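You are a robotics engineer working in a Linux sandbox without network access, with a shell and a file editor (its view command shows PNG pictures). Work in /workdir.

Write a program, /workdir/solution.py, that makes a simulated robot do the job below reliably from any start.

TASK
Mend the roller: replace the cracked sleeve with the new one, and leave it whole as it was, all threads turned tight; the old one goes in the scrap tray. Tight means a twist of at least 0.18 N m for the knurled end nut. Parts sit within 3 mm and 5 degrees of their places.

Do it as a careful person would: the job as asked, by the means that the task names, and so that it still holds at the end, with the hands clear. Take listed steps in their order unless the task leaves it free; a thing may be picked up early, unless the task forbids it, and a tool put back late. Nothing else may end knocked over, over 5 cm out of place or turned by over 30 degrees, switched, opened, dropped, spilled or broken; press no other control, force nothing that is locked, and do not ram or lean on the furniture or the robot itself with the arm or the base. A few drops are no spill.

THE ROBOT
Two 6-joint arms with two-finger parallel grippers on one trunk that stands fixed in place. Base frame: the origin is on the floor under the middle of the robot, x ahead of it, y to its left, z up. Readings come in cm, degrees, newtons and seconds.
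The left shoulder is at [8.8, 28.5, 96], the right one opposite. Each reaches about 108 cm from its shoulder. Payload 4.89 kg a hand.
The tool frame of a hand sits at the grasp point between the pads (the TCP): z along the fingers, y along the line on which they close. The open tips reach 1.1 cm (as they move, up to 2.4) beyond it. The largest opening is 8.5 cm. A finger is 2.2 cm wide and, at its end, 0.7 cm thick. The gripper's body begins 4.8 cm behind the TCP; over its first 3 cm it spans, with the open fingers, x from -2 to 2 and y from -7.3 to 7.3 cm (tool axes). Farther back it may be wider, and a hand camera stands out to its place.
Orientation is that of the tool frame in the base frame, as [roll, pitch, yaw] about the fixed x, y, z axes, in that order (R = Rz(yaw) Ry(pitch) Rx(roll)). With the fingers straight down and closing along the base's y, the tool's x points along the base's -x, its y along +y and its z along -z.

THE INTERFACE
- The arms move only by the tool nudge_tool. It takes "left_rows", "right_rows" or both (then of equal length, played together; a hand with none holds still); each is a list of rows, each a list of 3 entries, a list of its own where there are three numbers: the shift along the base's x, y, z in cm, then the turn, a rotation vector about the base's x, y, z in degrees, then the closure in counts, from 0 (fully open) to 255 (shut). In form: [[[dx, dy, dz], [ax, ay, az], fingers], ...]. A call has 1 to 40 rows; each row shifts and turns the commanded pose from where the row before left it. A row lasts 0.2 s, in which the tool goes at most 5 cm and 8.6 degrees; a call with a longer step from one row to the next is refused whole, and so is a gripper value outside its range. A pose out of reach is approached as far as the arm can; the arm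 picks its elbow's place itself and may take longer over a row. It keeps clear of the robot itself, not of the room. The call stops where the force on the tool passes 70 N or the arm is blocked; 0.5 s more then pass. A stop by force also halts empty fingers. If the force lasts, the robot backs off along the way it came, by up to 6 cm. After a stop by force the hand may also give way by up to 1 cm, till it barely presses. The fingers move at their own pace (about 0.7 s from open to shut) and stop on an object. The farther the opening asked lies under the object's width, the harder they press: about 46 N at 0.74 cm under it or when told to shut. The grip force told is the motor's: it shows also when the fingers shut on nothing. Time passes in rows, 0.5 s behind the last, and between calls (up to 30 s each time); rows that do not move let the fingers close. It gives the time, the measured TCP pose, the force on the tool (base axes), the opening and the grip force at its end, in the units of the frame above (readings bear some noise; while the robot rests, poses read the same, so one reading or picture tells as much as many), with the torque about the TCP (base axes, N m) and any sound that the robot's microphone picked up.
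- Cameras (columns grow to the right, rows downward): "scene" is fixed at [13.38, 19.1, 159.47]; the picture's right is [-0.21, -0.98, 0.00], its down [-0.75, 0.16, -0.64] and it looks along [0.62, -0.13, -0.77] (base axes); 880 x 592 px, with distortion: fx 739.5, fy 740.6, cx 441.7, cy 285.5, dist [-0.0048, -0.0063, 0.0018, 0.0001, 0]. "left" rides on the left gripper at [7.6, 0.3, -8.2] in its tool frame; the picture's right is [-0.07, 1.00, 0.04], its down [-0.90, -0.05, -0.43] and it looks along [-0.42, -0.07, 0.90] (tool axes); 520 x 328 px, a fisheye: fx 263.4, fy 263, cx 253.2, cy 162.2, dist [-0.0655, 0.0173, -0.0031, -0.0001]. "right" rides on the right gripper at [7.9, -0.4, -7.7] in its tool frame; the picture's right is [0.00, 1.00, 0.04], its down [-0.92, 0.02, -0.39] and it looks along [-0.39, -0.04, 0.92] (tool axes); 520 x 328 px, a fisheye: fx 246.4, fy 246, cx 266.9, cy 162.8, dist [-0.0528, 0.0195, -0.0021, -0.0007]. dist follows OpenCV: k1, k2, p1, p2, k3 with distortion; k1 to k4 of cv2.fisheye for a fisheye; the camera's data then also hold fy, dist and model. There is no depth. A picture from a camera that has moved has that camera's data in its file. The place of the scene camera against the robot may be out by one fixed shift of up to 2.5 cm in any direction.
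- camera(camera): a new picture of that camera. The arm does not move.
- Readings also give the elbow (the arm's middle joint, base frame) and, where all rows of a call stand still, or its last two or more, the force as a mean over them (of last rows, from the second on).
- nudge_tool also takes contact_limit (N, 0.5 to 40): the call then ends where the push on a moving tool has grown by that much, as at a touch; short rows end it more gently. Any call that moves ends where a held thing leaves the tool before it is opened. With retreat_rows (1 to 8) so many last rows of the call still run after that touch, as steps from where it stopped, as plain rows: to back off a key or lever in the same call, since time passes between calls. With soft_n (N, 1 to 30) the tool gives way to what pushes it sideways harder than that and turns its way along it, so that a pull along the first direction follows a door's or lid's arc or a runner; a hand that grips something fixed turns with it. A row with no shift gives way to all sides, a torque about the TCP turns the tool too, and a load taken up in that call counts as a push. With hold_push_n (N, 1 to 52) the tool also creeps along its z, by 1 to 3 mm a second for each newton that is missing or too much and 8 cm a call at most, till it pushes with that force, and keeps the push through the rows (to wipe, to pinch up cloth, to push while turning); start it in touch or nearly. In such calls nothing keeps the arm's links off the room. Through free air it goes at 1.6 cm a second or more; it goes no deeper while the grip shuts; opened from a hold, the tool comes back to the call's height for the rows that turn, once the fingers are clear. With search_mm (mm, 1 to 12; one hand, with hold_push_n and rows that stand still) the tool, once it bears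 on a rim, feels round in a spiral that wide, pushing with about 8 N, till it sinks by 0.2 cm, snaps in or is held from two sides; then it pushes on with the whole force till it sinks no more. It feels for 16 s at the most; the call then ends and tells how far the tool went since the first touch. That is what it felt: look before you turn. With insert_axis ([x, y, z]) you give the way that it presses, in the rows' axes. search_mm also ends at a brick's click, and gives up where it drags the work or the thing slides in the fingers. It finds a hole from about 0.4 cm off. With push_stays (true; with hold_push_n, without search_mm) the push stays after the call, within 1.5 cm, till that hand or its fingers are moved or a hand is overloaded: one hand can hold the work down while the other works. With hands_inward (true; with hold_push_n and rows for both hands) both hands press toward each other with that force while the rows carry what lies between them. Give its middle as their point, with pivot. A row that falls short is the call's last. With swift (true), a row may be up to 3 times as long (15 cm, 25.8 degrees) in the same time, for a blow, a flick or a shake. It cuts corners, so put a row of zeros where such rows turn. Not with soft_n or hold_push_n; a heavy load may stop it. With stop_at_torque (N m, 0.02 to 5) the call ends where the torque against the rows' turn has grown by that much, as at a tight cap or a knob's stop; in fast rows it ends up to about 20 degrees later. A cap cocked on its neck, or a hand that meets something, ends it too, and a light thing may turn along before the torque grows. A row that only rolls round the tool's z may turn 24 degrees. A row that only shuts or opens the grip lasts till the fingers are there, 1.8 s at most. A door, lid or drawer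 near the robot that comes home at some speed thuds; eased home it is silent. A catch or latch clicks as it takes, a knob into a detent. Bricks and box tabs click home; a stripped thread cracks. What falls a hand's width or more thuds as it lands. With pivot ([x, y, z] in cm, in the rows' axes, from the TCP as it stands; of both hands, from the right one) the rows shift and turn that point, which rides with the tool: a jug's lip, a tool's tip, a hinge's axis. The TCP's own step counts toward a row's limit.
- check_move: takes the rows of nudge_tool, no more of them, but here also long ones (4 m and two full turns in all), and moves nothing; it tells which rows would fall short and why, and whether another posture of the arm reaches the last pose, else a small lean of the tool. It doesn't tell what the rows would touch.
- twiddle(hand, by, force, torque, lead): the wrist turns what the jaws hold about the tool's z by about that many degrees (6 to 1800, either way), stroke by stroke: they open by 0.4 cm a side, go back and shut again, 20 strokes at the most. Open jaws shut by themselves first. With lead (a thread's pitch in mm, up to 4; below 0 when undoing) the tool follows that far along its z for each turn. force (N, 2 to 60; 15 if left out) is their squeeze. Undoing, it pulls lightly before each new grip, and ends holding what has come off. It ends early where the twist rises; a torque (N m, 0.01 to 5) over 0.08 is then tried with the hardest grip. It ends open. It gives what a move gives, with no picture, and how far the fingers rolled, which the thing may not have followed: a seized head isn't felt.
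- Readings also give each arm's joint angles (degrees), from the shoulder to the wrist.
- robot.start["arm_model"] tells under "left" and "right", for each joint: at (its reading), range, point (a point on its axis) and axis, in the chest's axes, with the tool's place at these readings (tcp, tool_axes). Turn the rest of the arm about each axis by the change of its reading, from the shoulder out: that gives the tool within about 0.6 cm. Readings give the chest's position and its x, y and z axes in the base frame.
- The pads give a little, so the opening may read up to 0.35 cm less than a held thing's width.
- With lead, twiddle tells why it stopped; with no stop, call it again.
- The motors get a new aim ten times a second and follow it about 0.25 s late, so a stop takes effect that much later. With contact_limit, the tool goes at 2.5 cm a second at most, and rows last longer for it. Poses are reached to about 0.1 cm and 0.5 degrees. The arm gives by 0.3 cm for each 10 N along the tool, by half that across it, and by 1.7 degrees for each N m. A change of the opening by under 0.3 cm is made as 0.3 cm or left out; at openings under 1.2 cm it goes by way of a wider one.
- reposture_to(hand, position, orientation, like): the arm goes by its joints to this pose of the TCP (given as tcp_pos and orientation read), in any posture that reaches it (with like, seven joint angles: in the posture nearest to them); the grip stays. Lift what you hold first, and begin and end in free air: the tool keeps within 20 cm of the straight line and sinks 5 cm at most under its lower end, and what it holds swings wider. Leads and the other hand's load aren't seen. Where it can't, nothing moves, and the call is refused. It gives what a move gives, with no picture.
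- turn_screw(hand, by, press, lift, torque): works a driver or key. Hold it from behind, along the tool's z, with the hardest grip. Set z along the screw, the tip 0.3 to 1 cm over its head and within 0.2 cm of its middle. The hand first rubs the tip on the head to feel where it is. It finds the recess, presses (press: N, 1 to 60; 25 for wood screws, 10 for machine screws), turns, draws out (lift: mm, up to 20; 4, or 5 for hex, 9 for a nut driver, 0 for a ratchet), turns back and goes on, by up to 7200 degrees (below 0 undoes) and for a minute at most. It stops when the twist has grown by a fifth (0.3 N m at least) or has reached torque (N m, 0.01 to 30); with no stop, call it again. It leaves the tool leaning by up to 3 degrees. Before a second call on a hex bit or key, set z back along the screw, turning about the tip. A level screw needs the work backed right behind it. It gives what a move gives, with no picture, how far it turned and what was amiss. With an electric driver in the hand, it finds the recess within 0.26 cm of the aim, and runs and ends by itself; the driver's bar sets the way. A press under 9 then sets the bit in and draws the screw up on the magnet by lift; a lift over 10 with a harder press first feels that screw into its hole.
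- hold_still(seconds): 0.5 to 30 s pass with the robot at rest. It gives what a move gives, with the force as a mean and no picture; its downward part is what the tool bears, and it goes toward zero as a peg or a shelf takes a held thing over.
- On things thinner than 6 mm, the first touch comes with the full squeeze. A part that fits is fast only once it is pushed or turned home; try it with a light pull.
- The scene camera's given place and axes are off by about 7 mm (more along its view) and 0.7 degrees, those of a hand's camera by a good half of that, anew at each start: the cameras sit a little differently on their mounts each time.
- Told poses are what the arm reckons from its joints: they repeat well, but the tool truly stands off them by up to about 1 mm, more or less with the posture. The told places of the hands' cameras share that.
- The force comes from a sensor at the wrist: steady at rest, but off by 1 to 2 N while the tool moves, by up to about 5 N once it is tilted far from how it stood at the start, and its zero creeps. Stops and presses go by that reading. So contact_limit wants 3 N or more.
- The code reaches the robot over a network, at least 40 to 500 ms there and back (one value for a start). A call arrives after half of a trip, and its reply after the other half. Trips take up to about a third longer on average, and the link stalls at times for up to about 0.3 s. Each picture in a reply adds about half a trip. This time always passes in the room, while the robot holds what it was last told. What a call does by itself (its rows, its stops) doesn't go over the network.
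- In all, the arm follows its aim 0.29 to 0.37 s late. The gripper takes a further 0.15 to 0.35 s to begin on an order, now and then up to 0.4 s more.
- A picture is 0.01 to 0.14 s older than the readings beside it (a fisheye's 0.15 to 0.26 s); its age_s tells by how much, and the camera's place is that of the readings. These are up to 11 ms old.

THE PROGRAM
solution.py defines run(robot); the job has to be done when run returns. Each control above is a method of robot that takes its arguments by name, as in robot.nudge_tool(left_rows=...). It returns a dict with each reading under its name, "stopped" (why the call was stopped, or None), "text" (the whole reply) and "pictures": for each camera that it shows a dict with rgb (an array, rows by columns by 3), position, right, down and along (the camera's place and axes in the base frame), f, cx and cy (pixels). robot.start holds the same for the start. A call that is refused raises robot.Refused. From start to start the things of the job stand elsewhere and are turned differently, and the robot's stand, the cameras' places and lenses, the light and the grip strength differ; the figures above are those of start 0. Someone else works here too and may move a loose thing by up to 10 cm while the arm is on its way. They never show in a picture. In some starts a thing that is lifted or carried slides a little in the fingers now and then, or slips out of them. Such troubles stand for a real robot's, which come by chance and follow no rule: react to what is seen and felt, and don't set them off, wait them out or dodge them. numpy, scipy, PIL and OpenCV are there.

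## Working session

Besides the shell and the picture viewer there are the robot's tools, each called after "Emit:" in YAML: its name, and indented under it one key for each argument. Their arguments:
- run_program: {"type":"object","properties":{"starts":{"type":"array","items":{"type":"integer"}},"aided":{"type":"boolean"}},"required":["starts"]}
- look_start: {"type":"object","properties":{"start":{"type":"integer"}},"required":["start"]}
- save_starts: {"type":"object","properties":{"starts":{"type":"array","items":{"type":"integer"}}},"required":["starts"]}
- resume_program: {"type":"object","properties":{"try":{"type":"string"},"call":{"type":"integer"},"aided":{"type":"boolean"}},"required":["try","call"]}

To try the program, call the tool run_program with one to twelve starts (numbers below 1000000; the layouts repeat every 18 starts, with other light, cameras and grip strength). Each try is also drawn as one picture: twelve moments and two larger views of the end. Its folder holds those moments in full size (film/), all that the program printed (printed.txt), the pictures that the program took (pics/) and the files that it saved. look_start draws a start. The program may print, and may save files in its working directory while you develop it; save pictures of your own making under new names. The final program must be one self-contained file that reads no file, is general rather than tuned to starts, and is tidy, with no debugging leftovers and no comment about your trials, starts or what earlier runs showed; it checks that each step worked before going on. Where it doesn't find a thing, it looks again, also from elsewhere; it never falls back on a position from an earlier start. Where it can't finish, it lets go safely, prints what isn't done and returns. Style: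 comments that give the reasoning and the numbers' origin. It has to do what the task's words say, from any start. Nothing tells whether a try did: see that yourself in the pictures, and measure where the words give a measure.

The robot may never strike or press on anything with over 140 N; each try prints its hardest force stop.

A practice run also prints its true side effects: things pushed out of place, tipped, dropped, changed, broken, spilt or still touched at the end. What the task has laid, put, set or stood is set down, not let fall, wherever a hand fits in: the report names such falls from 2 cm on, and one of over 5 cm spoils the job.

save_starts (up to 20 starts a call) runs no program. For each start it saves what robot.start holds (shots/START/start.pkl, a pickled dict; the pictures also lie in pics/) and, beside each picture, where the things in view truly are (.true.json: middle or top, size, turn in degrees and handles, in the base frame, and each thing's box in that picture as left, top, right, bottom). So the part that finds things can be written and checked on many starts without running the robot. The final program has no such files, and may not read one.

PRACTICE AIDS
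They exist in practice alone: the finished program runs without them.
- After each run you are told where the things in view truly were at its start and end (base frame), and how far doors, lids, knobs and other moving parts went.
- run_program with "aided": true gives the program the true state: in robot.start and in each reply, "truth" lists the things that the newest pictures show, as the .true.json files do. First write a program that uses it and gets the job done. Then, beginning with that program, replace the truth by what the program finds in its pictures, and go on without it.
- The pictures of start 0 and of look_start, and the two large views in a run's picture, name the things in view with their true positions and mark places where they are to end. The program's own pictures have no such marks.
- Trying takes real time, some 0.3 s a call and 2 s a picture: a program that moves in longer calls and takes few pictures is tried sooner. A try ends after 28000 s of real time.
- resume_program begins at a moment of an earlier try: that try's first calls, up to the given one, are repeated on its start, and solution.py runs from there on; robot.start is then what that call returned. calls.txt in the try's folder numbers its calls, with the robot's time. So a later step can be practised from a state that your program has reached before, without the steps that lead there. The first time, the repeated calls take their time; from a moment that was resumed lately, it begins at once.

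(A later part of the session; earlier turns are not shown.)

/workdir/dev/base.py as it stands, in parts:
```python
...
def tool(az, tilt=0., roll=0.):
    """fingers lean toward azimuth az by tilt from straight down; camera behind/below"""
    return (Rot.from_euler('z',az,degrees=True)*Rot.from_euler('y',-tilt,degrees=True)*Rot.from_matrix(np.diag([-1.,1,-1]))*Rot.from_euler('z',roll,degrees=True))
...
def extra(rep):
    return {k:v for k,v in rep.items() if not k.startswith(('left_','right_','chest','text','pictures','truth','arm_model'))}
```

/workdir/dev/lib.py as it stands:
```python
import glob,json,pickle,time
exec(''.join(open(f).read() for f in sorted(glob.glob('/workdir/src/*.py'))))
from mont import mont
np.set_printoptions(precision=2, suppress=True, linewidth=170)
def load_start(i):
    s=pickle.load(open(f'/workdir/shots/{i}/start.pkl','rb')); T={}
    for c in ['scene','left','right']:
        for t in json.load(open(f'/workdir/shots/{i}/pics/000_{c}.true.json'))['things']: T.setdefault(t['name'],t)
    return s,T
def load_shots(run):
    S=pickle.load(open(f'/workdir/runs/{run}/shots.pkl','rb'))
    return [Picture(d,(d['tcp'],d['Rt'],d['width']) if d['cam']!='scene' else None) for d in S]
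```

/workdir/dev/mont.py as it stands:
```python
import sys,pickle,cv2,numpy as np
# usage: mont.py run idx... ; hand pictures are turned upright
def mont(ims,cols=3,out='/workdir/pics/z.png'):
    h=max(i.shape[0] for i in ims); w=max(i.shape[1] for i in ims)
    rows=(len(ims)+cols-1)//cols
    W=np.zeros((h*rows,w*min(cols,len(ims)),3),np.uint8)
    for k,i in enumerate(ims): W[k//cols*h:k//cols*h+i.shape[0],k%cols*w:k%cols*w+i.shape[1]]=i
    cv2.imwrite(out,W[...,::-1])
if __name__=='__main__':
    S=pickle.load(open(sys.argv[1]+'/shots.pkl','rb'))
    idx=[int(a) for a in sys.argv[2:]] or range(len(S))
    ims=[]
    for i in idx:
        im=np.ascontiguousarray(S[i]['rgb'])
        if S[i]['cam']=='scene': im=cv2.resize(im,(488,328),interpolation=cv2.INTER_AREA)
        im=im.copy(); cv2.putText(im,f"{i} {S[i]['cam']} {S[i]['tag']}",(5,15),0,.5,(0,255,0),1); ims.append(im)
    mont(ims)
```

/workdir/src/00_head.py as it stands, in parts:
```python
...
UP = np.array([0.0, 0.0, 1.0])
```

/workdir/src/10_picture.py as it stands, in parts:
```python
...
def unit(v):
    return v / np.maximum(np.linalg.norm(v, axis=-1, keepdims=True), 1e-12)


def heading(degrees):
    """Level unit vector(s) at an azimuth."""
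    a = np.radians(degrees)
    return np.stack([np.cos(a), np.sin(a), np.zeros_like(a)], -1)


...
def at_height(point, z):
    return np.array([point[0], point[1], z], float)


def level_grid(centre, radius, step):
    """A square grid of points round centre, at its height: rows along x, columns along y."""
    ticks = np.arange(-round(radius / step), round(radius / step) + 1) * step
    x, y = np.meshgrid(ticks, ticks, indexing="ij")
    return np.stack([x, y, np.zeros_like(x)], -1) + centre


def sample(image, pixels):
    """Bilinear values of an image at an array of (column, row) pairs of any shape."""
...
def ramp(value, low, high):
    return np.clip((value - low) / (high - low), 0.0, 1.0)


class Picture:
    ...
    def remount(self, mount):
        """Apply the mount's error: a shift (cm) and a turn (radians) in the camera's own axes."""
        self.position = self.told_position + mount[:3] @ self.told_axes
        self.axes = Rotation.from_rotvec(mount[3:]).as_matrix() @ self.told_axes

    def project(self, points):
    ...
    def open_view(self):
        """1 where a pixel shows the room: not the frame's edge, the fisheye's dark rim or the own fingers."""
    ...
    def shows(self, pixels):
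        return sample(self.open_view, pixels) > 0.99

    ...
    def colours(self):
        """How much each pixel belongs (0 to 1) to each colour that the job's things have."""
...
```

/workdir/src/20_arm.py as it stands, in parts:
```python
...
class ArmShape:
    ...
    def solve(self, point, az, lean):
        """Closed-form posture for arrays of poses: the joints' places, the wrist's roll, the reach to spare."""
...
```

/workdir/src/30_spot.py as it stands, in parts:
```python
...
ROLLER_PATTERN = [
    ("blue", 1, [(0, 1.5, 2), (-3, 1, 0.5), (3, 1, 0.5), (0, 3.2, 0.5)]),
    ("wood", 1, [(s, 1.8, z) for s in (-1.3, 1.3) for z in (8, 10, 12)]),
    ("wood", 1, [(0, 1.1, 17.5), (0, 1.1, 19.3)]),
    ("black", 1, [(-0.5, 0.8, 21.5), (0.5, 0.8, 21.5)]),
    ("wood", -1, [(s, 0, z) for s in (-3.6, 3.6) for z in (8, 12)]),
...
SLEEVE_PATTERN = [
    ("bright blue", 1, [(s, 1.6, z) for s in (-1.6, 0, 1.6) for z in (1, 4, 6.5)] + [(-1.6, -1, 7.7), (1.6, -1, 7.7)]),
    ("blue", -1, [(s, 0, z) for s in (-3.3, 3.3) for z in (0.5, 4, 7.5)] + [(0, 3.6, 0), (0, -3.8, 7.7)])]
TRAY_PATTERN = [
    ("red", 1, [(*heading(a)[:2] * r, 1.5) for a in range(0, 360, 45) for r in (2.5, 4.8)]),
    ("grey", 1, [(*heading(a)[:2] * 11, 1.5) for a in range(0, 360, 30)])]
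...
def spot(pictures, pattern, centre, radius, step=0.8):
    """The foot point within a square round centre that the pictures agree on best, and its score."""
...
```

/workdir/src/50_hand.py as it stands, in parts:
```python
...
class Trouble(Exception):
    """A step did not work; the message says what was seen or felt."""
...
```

View /workdir/pics/z.png

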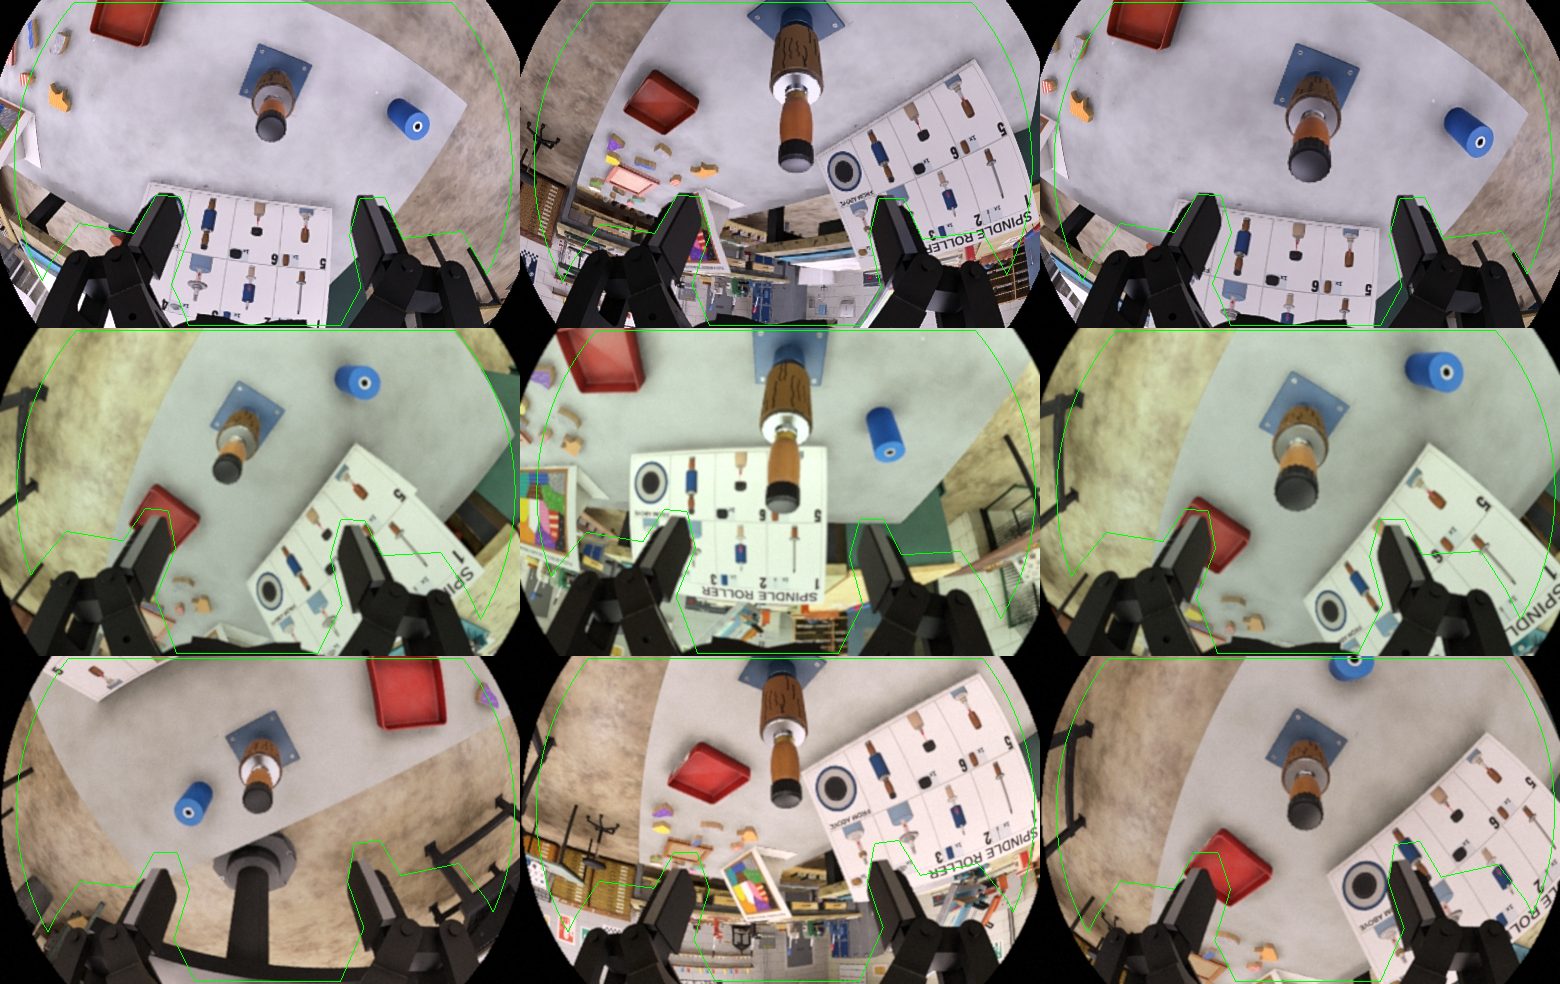

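```bash
cd /workdir; cat > src/35_calib.py <<'EOF'


# --------------------------------------------------------------------------- a hand camera's mount


class Matches:
    """Spots that pairs of pictures from one hand camera have in common."""

    def __init__(self, pictures):
        self.pictures = pictures
        sift = cv2.SIFT_create(1200, contrastThreshold=0.012, enable_precise_upscale=True)
        found = []
        for picture in pictures:
            # 12 px of margin: the fingers' outline is itself off by the mount's error.
            mask = cv2.erode(picture.open_view.astype(np.uint8), np.ones((25, 25), np.uint8))
            keys, looks = sift.detectAndCompute(cv2.cvtColor(picture.rgb, cv2.COLOR_RGB2GRAY), mask)
            found.append((picture.bearings(np.array([k.pt for k in keys])), unit(np.sqrt(looks))))
        views, bearings = [], []
        for i, j in itertools.combinations(range(len(pictures)), 2):
            a, b = found[i][0] @ pictures[i].axes, found[j][0] @ pictures[j].axes
            baseline = pictures[j].position - pictures[i].position
            # Only spots whose rays nearly meet are compared; 1.2 cm and 0.03 rad cover the mount's error.
            miss = abs(unit(np.cross(a, baseline)) @ b.T)
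            distance = np.sqrt(np.maximum(2 - 2 * found[i][1] @ found[j][1].T, 0))
            distance[miss > 0.03 + min(1.2 / np.linalg.norm(baseline), 0.05)] = 2
            best, (first, second) = distance.argmin(1), np.partition(distance, 1, axis=1)[:, :2].T
            good = np.flatnonzero((first < np.minimum(0.8 * second, 0.5))
                                  & (distance.argmin(0)[best] == np.arange(len(a))))
            views += [(i, j)] * len(good)
            bearings.append(np.stack([found[i][0][good], found[j][0][best[good]]], 1))
        self.views, self.bearings = np.array(views), np.concatenate(bearings)

    def meet(self):
        """Where each pair of rays passes closest, by how many pixels they miss, and the sine between them."""
        origins = np.array([p.position for p in self.pictures])[self.views]
        rays = np.einsum("nki,nkij->nkj", self.bearings, np.array([p.axes for p in self.pictures])[self.views])
        baseline = origins[:, 1] - origins[:, 0]
        normal = np.cross(rays[:, 0], rays[:, 1])
        spans = np.cross(baseline[:, None], rays)
        miss = np.sum(normal * baseline, 1) / np.sqrt(np.sum(spans ** 2, (1, 2))) * self.pictures[0].focal[0]
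        depth = np.sum(spans[:, 1] * normal, 1) / np.sum(normal ** 2 + 1e-12, 1)
        return origins[:, 0] + depth[:, None] * rays[:, 0], miss, np.linalg.norm(normal, axis=1) * np.sign(depth)

    def misses(self, mount):
        """The rays' misses with this mount, and the mount against its stated spread (0.3 cm, 0.4 degrees)."""
        for picture in self.pictures:
            picture.remount(mount)
        return np.r_[self.meet()[1], 0.1 * mount / MOUNT_SPREAD]

    def best_mount(self):
        mount = np.zeros(6)
        for tolerance in (3.0, 1.0, 0.4):
            mount = least_squares(self.misses, mount, loss="cauchy", f_scale=tolerance, x_scale=MOUNT_SPREAD).x
        self.misses(mount)
        return mount

    def cloud(self):
        """The well measured spots, in the base frame."""
        points, miss, sine = self.meet()
        return points[(abs(miss) < 0.7) & (sine > 0.12)]


MOUNT_SPREAD = np.array([0.3] * 3 + [np.radians(0.4)] * 3)
EOF
cd dev; cat > t2.py <<'EOF'
from lib import *
for r in sorted(glob.glob('../runs/005_*')):
    r=r.split('/')[-1]; P=load_shots(r); t=time.time(); M=Matches(P); m=M.best_mount(); t=time.time()-t
    pts,miss,s=M.meet(); ok=abs(miss)<1
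    V,B=M.views.copy(),M.bearings.copy(); ms=[]
    for k in range(len(P)):
        keep=(V!=k).all(1); M.views,M.bearings=V[keep],B[keep]; ms.append(M.best_mount())
    sd=np.std(ms,0)*np.sqrt(8)
    print(r,len(miss),ok.sum(),'rms %.2f'%miss[ok].std(),m[:3],np.degrees(m[3:]),'jack',sd[:3],np.degrees(sd[3:]),'%.1fs'%t)
EOF
python3 t2.py
```

```text
005_start12 2391 1868 rms 0.36 [-0.22 -0.26 -0.7 ] [ 0.49 -0.22  0.08] jack [0.03 0.19 0.2 ] [0.06 0.06 0.1 ] 0.7s
005_start15 2256 1735 rms 0.34 [0.27 0.43 0.24] [ 0.2  -0.01 -0.19] jack [0.02 0.07 0.08] [0.02 0.06 0.09] 0.7s
005_start2 2411 1828 rms 0.33 [0.31 0.19 0.01] [0.41 0.37 0.27] jack [0.02 0.05 0.17] [0.03 0.04 0.07] 0.6s
005_start29 1920 1380 rms 0.38 [0.   0.14 0.21] [ 0.14  0.32 -0.19] jack [0.03 0.04 0.13] [0.06 0.03 0.04] 0.8s
005_start8 2595 1982 rms 0.35 [ 0.44 -0.26  0.39] [-0.15  0.27  0.13] jack [0.01 0.06 0.12] [0.03 0.03 0.04] 0.7s
005_start9 2016 1427 rms 0.35 [ 0.15 -0.1   0.17] [-0.03 -0.16 -0.33] jack [0.02 0.09 0.38] [0.08 0.04 0.13] 0.6s
```

```bash
cd /workdir; cat > src/40_outline.py <<'EOF'


# --------------------------------------------------------------------------- the parts and their outlines

# Every part is a turned shape: (radius, height) corners in cm from its foot up, at the size at which the
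# roller stands 23 cm high. They are measured in close pictures; the size of a start is one fitted factor.
# A third entry marks a corner that shows as a line even where it is not the outline.
PROFILES = {
    "socket": [(1.85, 0.6), (1.85, 3.6)],
    "shoulder": [(2.2, 6.1), (2.2, 6.5), (2.1, 6.6)],
    "shaft": [(0.5, 6.6), (0.5, 21.2), (0.4, 21.3), (0.4, 22.5), (0.32, 22.6)],
    "old sleeve": [(2.35, 0), (2.5, 0.15), (2.5, 7.85), (2.35, 8.0), (0.6, 8.0, 1)],
    "new sleeve": [(2.35, 0), (2.5, 0.15), (2.5, 7.85), (2.35, 8.0), (0.95, 8.0, 1), (0.6, 8.0, 1)],
    "flange": [(2.1, 0), (2.2, 0.1), (2.2, 0.4), (2.1, 0.5), (1.1, 0.5), (1.1, 1.2), (1.0, 1.3), (0.6, 1.3, 1)],
    "collar": [(0.9, 0), (1.0, 0.1), (1.0, 0.8), (0.9, 0.9), (0.6, 0.9, 1)],
    "handle": [(1.0, 0), (1.2, 1.1), (1.28, 2.25), (1.24, 3.4), (1.1, 4.5), (0.6, 4.5, 1)],
    "nut": [(1.2, 0), (1.3, 0.1), (1.3, 1.4), (1.1, 1.7)],
}
# The height of each part's foot over the table in the whole roller, and of the spindle's tip.
SEATS = {"old sleeve": 6.6, "new sleeve": 6.6, "flange": 14.6, "collar": 15.9, "handle": 16.8, "nut": 21.3}
TIP_HEIGHT = 22.6


class Body(namedtuple("Body", "name centre axis size")):
    """A turned part in the room: its middle, the unit vector from its foot to its top, and the size factor."""

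    @classmethod
    def standing(cls, name, foot, size):
        profile = PROFILES[name]
        return cls(name, foot + UP * size * (profile[0][1] + profile[-1][1]) / 2, UP, size)

    @property
    def profile(self):
        """(radius, height over the middle) of the corners, closed through the axis at both ends."""
        corners = np.array([corner[:2] for corner in PROFILES[self.name]])
        corners = np.array([(0, corners[0, 1]), *corners, (0, corners[-1, 1])])
        return self.size * (corners - (0, (corners[0, 1] + corners[-1, 1]) / 2))

    @property
    def radius(self):
        return self.profile[:, 0].max()

    @property
    def length(self):
        return 2 * self.profile[-1, 1]

    def at(self, height):
        """The point on the axis at a nominal height over the foot."""
        return self.centre + self.axis * (height * self.size - self.length / 2)

    def moved(self, shift, turn=(0, 0, 0)):
        return self._replace(centre=self.centre + shift, axis=Rotation.from_rotvec(turn).apply(self.axis))

    def hides(self, points, eye):
        """Which points lie behind this body, tried at 20 places where each sight line passes the body."""
        sight, start = unit(eye - points), points - self.centre
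        across = sight - np.outer(sight @ self.axis, self.axis)
        sine = np.maximum(np.linalg.norm(across, axis=1), 1e-3)
        cosine = np.where(abs(sight @ self.axis) < 1e-3, 1e-3, sight @ self.axis)
        nearest, level = -np.sum(start * across, 1) / sine ** 2, -(start @ self.axis) / cosine
        enter = np.maximum(np.maximum(nearest - self.radius / sine, level - self.length / 2 / abs(cosine)), 0)
        leave = np.minimum(nearest + self.radius / sine, level + self.length / 2 / abs(cosine))
        probes = start + np.linspace(enter, np.maximum(leave, enter), 22)[1:-1, :, None] * sight
        height = probes @ self.axis
        radii, heights = self.profile.T
        inside = np.sqrt(np.maximum(np.sum(probes ** 2, -1) - height ** 2, 0)) < np.interp(height, heights, radii) - 0.03
        return inside.any(0) & (leave > enter + 0.05)

    def outline(self, eye, spacing):
        """Points, about `spacing` cm apart, and tangents of the lines that the body shows to an eye."""
        eye_height = (eye - self.centre) @ self.axis
        front = eye - self.centre - eye_height * self.axis
        eye_radius, front = np.linalg.norm(front), unit(front)
        side = np.cross(self.axis, front)
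        corners = self.profile
        edges = np.diff(corners, axis=0)
        normals = unit(edges[:, ::-1] * (1, -1))
        points, tangents = [], []

        def facing(k, angle):
            return normals[k, 0] * (eye_radius * np.cos(angle) - corners[k, 0]) + normals[k, 1] * (
                eye_height - corners[k, 1]) > 0

        for k, marked in enumerate(PROFILES[self.name], 1):
            radius, height = corners[k]
            angle = np.linspace(0, 2 * np.pi, max(12, int(2 * np.pi * radius / spacing)), endpoint=False)
            below, above = facing(k - 1, angle), facing(k, angle)
            convex = normals[k - 1] @ edges[k] < 0
            angle = angle[below | above if len(marked) > 2 else (below != above) & convex, None]
            points.append(radius * (np.cos(angle) * front + np.sin(angle) * side) + height * self.axis)
            tangents.append(np.cos(angle) * side - np.sin(angle) * front)
            if normals[k, 0] > 0.3:  # a wall: its two limbs, where it turns away from the eye
                cosine = (radius - normals[k, 1] / normals[k, 0] * (eye_height - height)) / (eye_radius + 1e-9)
                count = round(np.linalg.norm(edges[k]) / spacing) if abs(cosine) < 1 else 0
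                along = corners[k] + (np.arange(count)[:, None] + 0.5) / max(count, 1) * edges[k]
                for sign in (-1, 1):
                    frame = np.array([cosine * front + sign * np.sqrt(abs(1 - cosine ** 2)) * side, self.axis])
                    points.append(along @ frame)
                    tangents.append(np.tile(unit(edges[k]) @ frame, (count, 1)))
        return self.centre + np.concatenate(points), np.concatenate(tangents)


def visible_outline(picture, body, others=()):
    """The body's outline points that the picture can show, and their unit normals in the picture."""
    spacing = 2.5 * np.linalg.norm(body.centre - picture.position) / picture.focal[0]  # a point every 2.5 px
    points, tangents = body.outline(picture.position, spacing)
    shown = picture.shows(picture.project(points))
    for other in (body, *others):
        shown &= ~other.hides(points, picture.position)
    points, tangents = points[shown], tangents[shown]
    along = unit(picture.project(points + 0.01 * tangents) - picture.project(points))
    return points, along[:, ::-1] * (1, -1)


def contrast(picture, pixels, normals):
    """The change of colour across a pixel's width along the normals, against the brightness there."""
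    a, b = sample(picture.smooth, pixels - normals / 2), sample(picture.smooth, pixels + normals / 2)
    return np.linalg.norm(a - b, axis=-1)


def find_edges(picture, pixels, normals, reach):
    """For each pixel the offset, within `reach` px along its normal, of the best edge, and a weight."""
    offsets = np.arange(-reach - 0.5, reach + 0.6, 0.5)
    strength = contrast(picture, pixels[:, None] + offsets[:, None] * normals[:, None], normals[:, None])
    before, here, after = strength[:, :-2], strength[:, 1:-1], strength[:, 2:]
    # Of two edges the nearer wins, unless the other is much stronger.
    rank = ((here >= before) & (here > after)) * np.sqrt(here) * np.exp(-0.7 * (offsets[1:-1] / reach) ** 2)
    best = (np.arange(len(pixels)), rank.argmax(1))
    before, here, after = before[best], here[best], after[best]
    fine = 0.25 * (after - before) / np.maximum(2 * here - before - after, 1e-6)
    return offsets[1:-1][best[1]] + np.clip(fine, -0.25, 0.25), ramp(here, 4, 14) * (rank[best] > 0)


def carried(points, old, new):
    """Points on a body, after it has moved, turned or changed its size."""
    turn = np.cross(old.axis, new.axis)
    offsets = (points - old.centre) * (new.size / old.size)
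    swing = np.cross(turn, offsets)
    return new.centre + offsets + swing + np.cross(turn, swing) / (1 + old.axis @ new.axis)


Fit = namedtuple("Fit", "values bodies support")


def fit_outlines(pictures, build, spread, others=(), reaches=(5, 3, 2), start=None, extra=None):
    """Fit the numbers from which build() makes bodies, so that their outlines lie on the pictures' edges.

    `spread` is how far each number may plausibly be from 0, and `extra` gives more residuals. The support
    is the share of the outline that has an edge within a pixel of it.
    """
    spread = np.array(spread, float)
    values = np.zeros(len(spread)) if start is None else np.array(start, float)
    support = 0.0
    for reach in reaches:
        bodies, sights = build(values), []
        for picture, (k, body) in itertools.product(pictures, enumerate(bodies)):
            points, normals = visible_outline(picture, body, [*bodies[:k], *bodies[k + 1:], *others])
            if len(points):
                pixels = picture.project(points)
                offsets, weights = find_edges(picture, pixels, normals, reach)
                sights.append((picture, k, points, normals, pixels + offsets[:, None] * normals, weights))
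        if sum(len(sight[2]) for sight in sights) < 15:
            return Fit(values, bodies, 0.0)
        weights = np.concatenate([sight[-1] for sight in sights])

        def gaps(trial):
            now = build(trial)
            return np.concatenate([np.sum((picture.project(carried(points, bodies[k], now[k])) - edges) * normals, 1)
                                   for picture, k, points, normals, edges, _ in sights]
                                  + ([extra(trial)] if extra else []))

        # One linear model a round is enough; the reweighting (Cauchy) drops edges of other things.
        steps = np.diag(spread * 1e-3)
        ahead = np.array([gaps(values + step) for step in steps])
        gap = left = gaps(values)
        slope = (ahead - gap).T / 1e-3
        trust = np.r_[weights, np.ones(len(gap) - len(weights))]
        for tolerance in reach * np.array([0.8, 0.5, 0.35, 0.25, 0.25]):
            weighted = slope.T * (trust / (1 + (left / tolerance) ** 2))
            change = np.linalg.solve(weighted @ slope + np.eye(len(values)), -weighted @ gap - values / spread)
            left = gap + slope @ change
        values = values + change * spread
        support = float(np.mean(weights * (abs(left[:len(weights)]) < 1)))
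    return Fit(values, build(values), support)


def roller_bodies(foot, size, stack):
    """The stand's socket, the spindle and the parts named in `stack`, each in its seat."""
    return [Body.standing(name, foot + UP * size * SEATS.get(name, 0), size)
            for name in ("socket", "shoulder", "shaft", *stack)]
EOF
cat >> dev/lib.py <<'EOF'
def overlay(pic,bodies,others=(),centre=None,half=(60,60),zoom=4,flip=True):
    c=pic.project(bodies[-1].centre if centre is None else centre); o=np.round(c-half)
    M=np.array([[zoom,0,-o[0]*zoom],[0,zoom,-o[1]*zoom]],float)
    im=cv2.warpAffine(pic.rgb,M,(int(2*half[0]*zoom),int(2*half[1]*zoom)),flags=cv2.INTER_CUBIC)
    for k,b in enumerate(bodies):
        pts,_=visible_outline(pic,b,[*bodies[:k],*bodies[k+1:],*others])
        for q in (pic.project(pts)-o)*zoom: cv2.circle(im,tuple(np.round(q).astype(int)),1,(0,255,0),-1)
    return np.ascontiguousarray(im[::-1,::-1]) if flip and pic.fisheye else im
FULL=['old sleeve','flange','collar','handle','nut']
def true_roller(i):
    s,T=load_start(i%18); z0=T['new sleeve']['foot_top_z'][0]
    zs=[z0,T['cracked sleeve']['foot_top_z'][0]]+[T[n]['foot_top_z'][1] for n in ('cracked sleeve','end flange','brass collar','roller handle','knurled end nut','new sleeve')]
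    return np.polyfit([0,6.6,14.6,15.9,16.8,21.3,23,8],zs,1)
EOF
cd dev; cat > t3.py <<'EOF'
from lib import *
ims=[]
for r in sorted(glob.glob('../runs/005_*')):
    r=r.split('/')[-1]; P=load_shots(r); M=Matches(P); m=M.best_mount(); T=P[-1].data['truth']; t=time.time()
    c,a=spot(P,ROLLER_PATTERN,at_height(P[1].tool[0],73),2,0.2)
    def build(v):
        for p in P: p.remount(m+v[4:])
        return roller_bodies(c+v[:3],1+v[3],FULL)
    f=fit_outlines(P,build,[1,1,1,.05,*MOUNT_SPREAD],reaches=(12,10,8,5,3,2,2),extra=lambda v:M.meet()[1])
    v=f.values; true=np.r_[T['cracked sleeve']['centre'][:2],T['new sleeve']['foot_top_z'][0]]
    print(r,'%.2f'%a,c+v[:3]-true,'s %.3f true %.3f'%(1+v[3],true_roller(int(r.split('start')[1]))[0]),'top err %.2f'%(c[2]+v[2]+23*(1+v[3])-T['knurled end nut']['foot_top_z'][1]),v[4:7],np.degrees(v[7:]),'sup %.2f'%f.support,'%.1fs'%(time.time()-t))
    if r in('005_start15','005_start8'):
        ims+=[overlay(P[k],f.bodies,centre=f.bodies[5].centre,half=(45,100)) for k in (3,7)]
mont(ims,4)
EOF
python3 t3.py
```

```text
005_start12 0.40 [ 0.04 -0.06  0.07] s 0.956 true 0.960 top err -0.05 [-0.   -0.05  0.02] [ 0.03 -0.01  0.  ] sup 0.85 1.6s
005_start15 0.27 [ 0.04  0.02 -0.12] s 1.031 true 1.031 top err -0.11 [ 0.    0.04 -0.1 ] [ 0.01  0.01 -0.01] sup 0.80 1.6s
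005_start2 0.76 [ 0.   -0.05 -0.05] s 0.982 true 0.987 top err -0.16 [0.   0.   0.01] [-0.01  0.02 -0.06] sup 0.81 1.6s
005_start29 0.10 [-0.05 -0.01  0.03] s 1.000 true 1.009 top err -0.18 [-0.01 -0.13  0.06] [ 0.1  -0.01 -0.01] sup 0.81 1.6s
005_start8 0.22 [-0.06 -0.11  0.09] s 0.923 true 0.929 top err 0.02 [-0.01 -0.04  0.01] [ 0.04 -0.01 -0.01] sup 0.85 1.6s
005_start9 0.54 [-0.01 -0.02  0.1 ] s 0.983 true 0.992 top err -0.08 [-0.01  0.01 -0.05] [ 0.01 -0.02  0.04] sup 0.84 1.6s
```

View /workdir/pics/z.png

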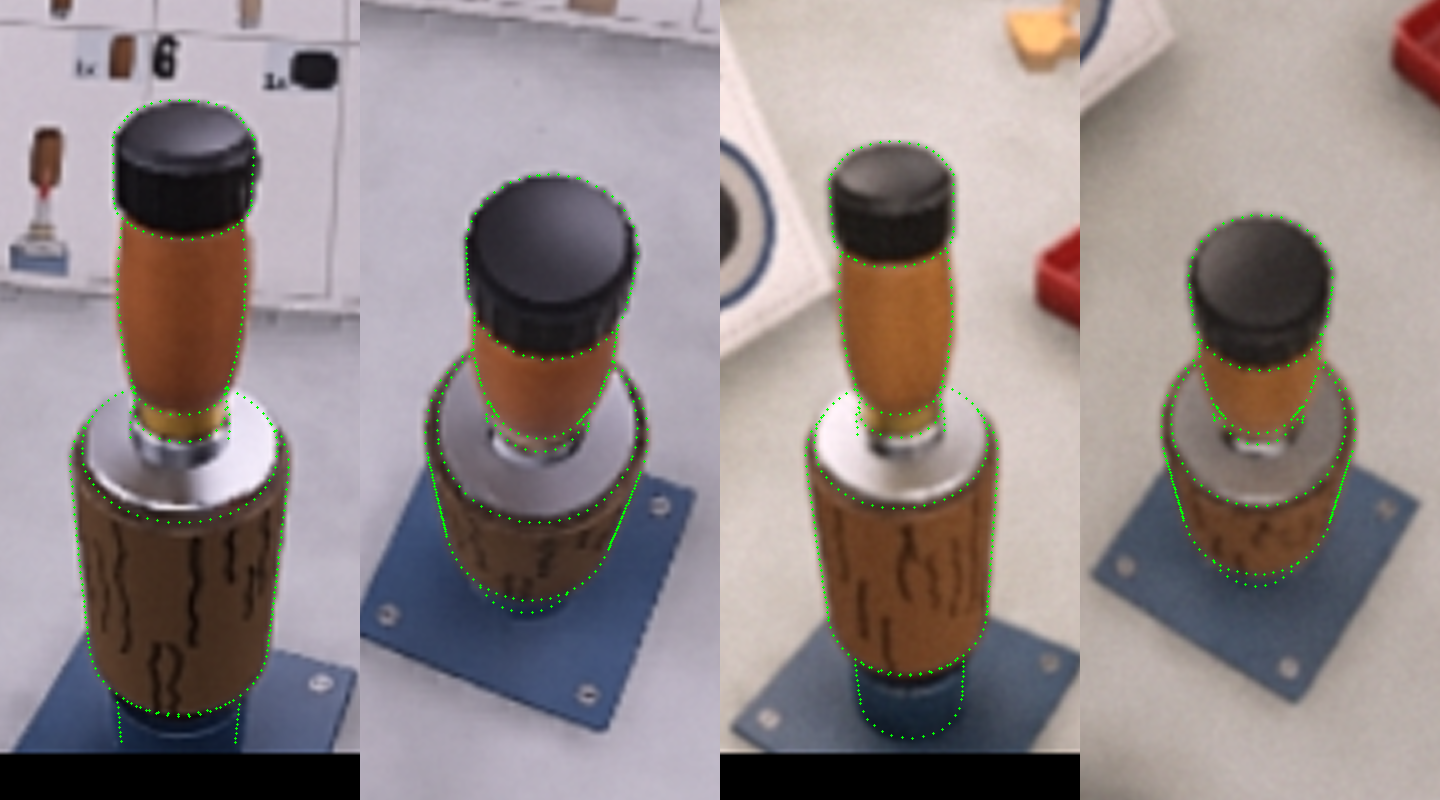

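```bash
cd /workdir; sed -i '/("black", 1, \[(-0.5, 0.8, 21.5)/d' src/30_spot.py
cat > src/45_room.py <<'EOF'


# --------------------------------------------------------------------------- the table and what stands on it

MAP_RADIUS, MAP_STEP = 45.0, 0.3


def table_view(picture, grid, bodies):
    """The picture laid onto a level grid, and where that is hidden neither by the hand nor by the bodies."""
    mask = picture.open_view.copy()
    for body in bodies:
        mask[cv2.dilate(body.silhouette(picture), np.ones((7, 7), np.uint8)) > 0] = 0
    pixels = picture.project(grid)
    return sample(picture.smooth, pixels) + 10, sample(mask, pixels) > 0.99


def bare_table(pictures, foot, bodies):
    """Grid points of bare table, each with its distance to the nearest thing and to the table's edge."""
    grid = level_grid(foot, MAP_RADIUS, MAP_STEP)
    distance = np.linalg.norm(grid - foot, axis=-1)
    ring = (distance > 7.5) & (distance < 11)  # just outside the stand's 9 cm plate there is table
    votes, seen = np.zeros(distance.shape), np.zeros(distance.shape)
    for picture in pictures:
        colour, shown = table_view(picture, grid, bodies)
        if (shown & ring).sum() > 100:
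            ratio = np.log(colour / np.median(colour[shown & ring], 0))
            votes += shown & (np.ptp(ratio, axis=-1) < 0.09) & (abs(ratio.mean(-1)) < 0.4)
            seen += shown
    bare = ndimage.binary_opening((seen >= 2) & (votes >= 0.6 * seen), iterations=3)
    labels, _ = ndimage.label(bare)
    bare = labels == np.bincount(labels[ring & bare], minlength=2)[1:].argmax() + 1
    if not bare.any():
        raise Trouble("no bare table is seen round the stand")
    top = cv2.fillConvexPoly(np.zeros(bare.shape, np.uint8), cv2.convexHull(np.argwhere(bare)[:, ::-1]), 1)
    every_cm = np.zeros(bare.shape, bool)
    every_cm[::4, ::4] = bare[::4, ::4]
    return (grid[every_cm], *(ndimage.distance_transform_edt(m)[every_cm] * MAP_STEP for m in (bare, top)))


def standing_things(cloud, foot, bodies):
    """Points that outline whatever else rises from the table near the roller, above all the leaflet."""
    height, distance = cloud[:, 2] - foot[2], np.linalg.norm((cloud - foot)[:, :2], axis=1)
    keep = (height > 1.2) & (height < 50) & (distance < 65)
    for body in bodies:
        keep &= np.linalg.norm((cloud - body.centre)[:, :2], axis=1) > 7
    cloud = cloud[keep]
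    if len(cloud) < 20:
        return np.zeros((0, 3))
    # False matches lie alone; true spots are found again by several pairs of pictures.
    cloud = cloud[cKDTree(cloud).query(cloud, 5)[0][:, -1] < 2.0]
    # The leaflet's paper has spots only where it is printed, so its whole board is filled in:
    # the steep plane with the most spots, from the table to 30 cm up and 4 cm past the outermost print.
    high = cloud[cloud[:, 2] > foot[2] + 3.5]
    if len(high) < 20:
        return cloud
    trios = high[np.random.default_rng(0).integers(len(high), size=(600, 3))]
    normals = unit(np.cross(trios[:, 1] - trios[:, 0], trios[:, 2] - trios[:, 0]))
    on_plane = abs(normals @ high.T - np.sum(normals * trios[:, 0], 1, keepdims=True)) < 0.7
    board = high[on_plane[np.argmax(on_plane.sum(1) * (abs(abs(normals[:, 2]) - 0.45) < 0.3))]]
    middle = board.mean(0)
    normal = np.linalg.svd(board - middle, full_matrices=False)[2][2]
    along = unit(np.cross(UP, normal))
    slope = np.cross(normal, along)
    ends = np.percentile((board - middle) @ along, (0.5, 99.5)) + (-4, 4)
    rises = (np.linspace(0, 30, 21) + foot[2] - middle[2]) / slope[2]
    filled = middle + np.linspace(*ends, 31)[:, None, None] * along + rises[:, None] * slope
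    return np.concatenate([cloud, filled.reshape(-1, 3)])


def find_tray(pictures, near, radius):
    """The middle of the red tray on the table and the points of its rim, or None."""
    middle, score = spot(pictures, TRAY_PATTERN, near, radius, 1.2)
    if score < 0.3:
        return None
    # At the height of its 3 cm rim the tray is red from every side.
    grid = level_grid(middle + 2.8 * UP, 13, MAP_STEP)
    red, seen = np.zeros(grid.shape[:2]), np.zeros(grid.shape[:2])
    for picture in pictures:
        pixels = picture.project(grid)
        red += sample(picture.colours["red"], pixels) * picture.shows(pixels)
        seen += picture.shows(pixels)
    labels, count = ndimage.label(ndimage.binary_opening(red > 0.55 * np.maximum(seen, 1)))
    if not count:
        return None
    points = grid[labels == np.bincount(labels.ravel())[1:].argmax() + 1]
    corners = np.c_[cv2.boxPoints(cv2.minAreaRect(points[:, :2].astype(np.float32))), np.full(4, grid[0, 0, 2])]
    rim = np.linspace(corners, np.roll(corners, 1, 0), 12, endpoint=False).reshape(-1, 3)
    return at_height(corners.mean(0), near[2]), rim


def changed_places(before, after, foot, bodies):
    """Places on the table where pictures taken from the same poses differ, the plainest first."""
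    grid = level_grid(foot + 0.8 * UP, MAP_RADIUS, MAP_STEP)
    changes = []
    for pair in zip(before, after):
        (old, old_shown), (new, new_shown) = (table_view(picture, grid, bodies) for picture in pair)
        shown = old_shown & new_shown
        new = new * np.median(old[shown] / new[shown], 0)
        # A colour that was there within a cell's width is no change: edges do not repeat exactly.
        excess = np.maximum(new / ndimage.maximum_filter(old, (3, 3, 1)), ndimage.minimum_filter(old, (3, 3, 1)) / new)
        change = ndimage.gaussian_filter(ramp(excess.max(-1), 1.08, 1.3) * shown, 0.7 / MAP_STEP)
        changes.append(np.where(shown, change, np.nan))
    seen = np.isfinite(changes).sum(0)
    score = np.exp(np.nansum(np.log(np.array(changes) + 0.01), 0) / np.maximum(seen, 1)) * np.minimum(seen, 2) / 2
    peaks = (score == ndimage.maximum_filter(score, round(4 / MAP_STEP))) & (score > 0.04)
    return list(grid[peaks][np.argsort(-score[peaks])] - 0.8 * UP)
EOF
python3 - <<'EOF'
p='/workdir/src/40_outline.py'; s=open(p).read()
s=s.replace('''    def hides(self, points, eye):''','''    def rings(self):
        """The profile's corners swept round the axis: (corner, 24 places, xyz)."""
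        first = unit(np.cross(self.axis, np.eye(3)[abs(self.axis).argmin()]))
        spokes = heading(np.arange(24) * 15.0)[:, :2] @ np.array([first, np.cross(self.axis, first)])
        return self.centre + self.profile[:, :1, None] * spokes + self.profile[:, 1:, None] * self.axis

    def surface(self):
        """Points on the surface, at most 1 cm apart along it."""
        rings = self.rings()
        return np.concatenate([np.linspace(a, b, 2 + int(np.linalg.norm(b[0] - a[0])))[1:, ::2].reshape(-1, 3)
                               for a, b in zip(rings, rings[1:])])

    def silhouette(self, picture):
        mask = np.zeros(picture.rgb.shape[:2], np.uint8)
        rings = picture.project(self.rings()).round().astype(np.int32)
        for a, b in zip(rings, rings[1:]):
            cv2.fillConvexPoly(mask, cv2.convexHull(np.concatenate([a, b])), 1)
        return mask

    def hides(self, points, eye):''')
open(p,'w').write(s)
EOF
cd dev; cat > t4.py <<'EOF'
from lib import *
ims=[]
for r in sorted(glob.glob('../runs/005_*')):
    r=r.split('/')[-1]; P=load_shots(r); M=Matches(P); m=M.best_mount(); T=P[-1].data['truth']; t=time.time()
    s,z0=true_roller(int(r.split('start')[1])); foot=at_height(T['cracked sleeve']['centre'],z0)
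    n,a=spot(P,SLEEVE_PATTERN,foot,40)
    B=roller_bodies(foot,s,FULL)+[Body.standing('new sleeve',n,s)]
    pts,d1,d2=bare_table(P,foot,B); ob=standing_things(M.cloud(),foot,B); tr,rim=find_tray(P,foot,45)
    print(r,n-T['new sleeve']['centre'],a,tr-T['scrap']['top'],time.time()-t)
    g=level_grid(foot,52,.2); im=sample(P[0].rgb,P[0].project(g)).copy()
    f=lambda p:(int((p[1]-foot[1]+52)*5),int((p[0]-foot[0]+52)*5))
    for p,a,b in zip(pts,d1,d2): cv2.circle(im,f(p),1,(0,255,0) if a>4 and b>12 else (0,120,0),-1)
    for p in ob: cv2.circle(im,f(p),1,(255,0,int(min(255,(p[2]-z0)*8))),-1)
    for p in rim: cv2.circle(im,f(p),1,(255,255,0),-1)
    L=T['leaflet']; bx=cv2.boxPoints((L['centre'][:2],L['size'][:2],L['yaw'])); cv2.polylines(im,[np.array([f(p) for p in bx])],True,(0,0,255))
    ims.append(im)
mont(ims,3)
EOF
python3 t4.py
```

```text
005_start12 [-0.2  0.5 -3.8] 0.7698151296212986 [-0.13  0.61 -0.4 ] 0.7125968933105469
005_start15 [-0.1  -0.1  -4.09] 0.9204411940141158 [ 0.05  0.95 -0.39] 0.7076191902160645
005_start2 [ 0.1  0.4 -3.9] 0.951949811704231 [-0.87 -0.21 -0.4 ] 0.5856125354766846
005_start29 [-0.    0.5  -4.02] 0.9663014151833275 [-0.44  0.72 -0.42] 0.6009185314178467
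005_start8 [-0.5   0.3  -3.71] 0.6774649581816616 [-0.48  0.6  -0.41] 0.5955760478973389
005_start9 [ 0.2   0.3  -4.02] 0.9470917091947614 [-0.82  0.46 -0.42] 0.6237916946411133
```

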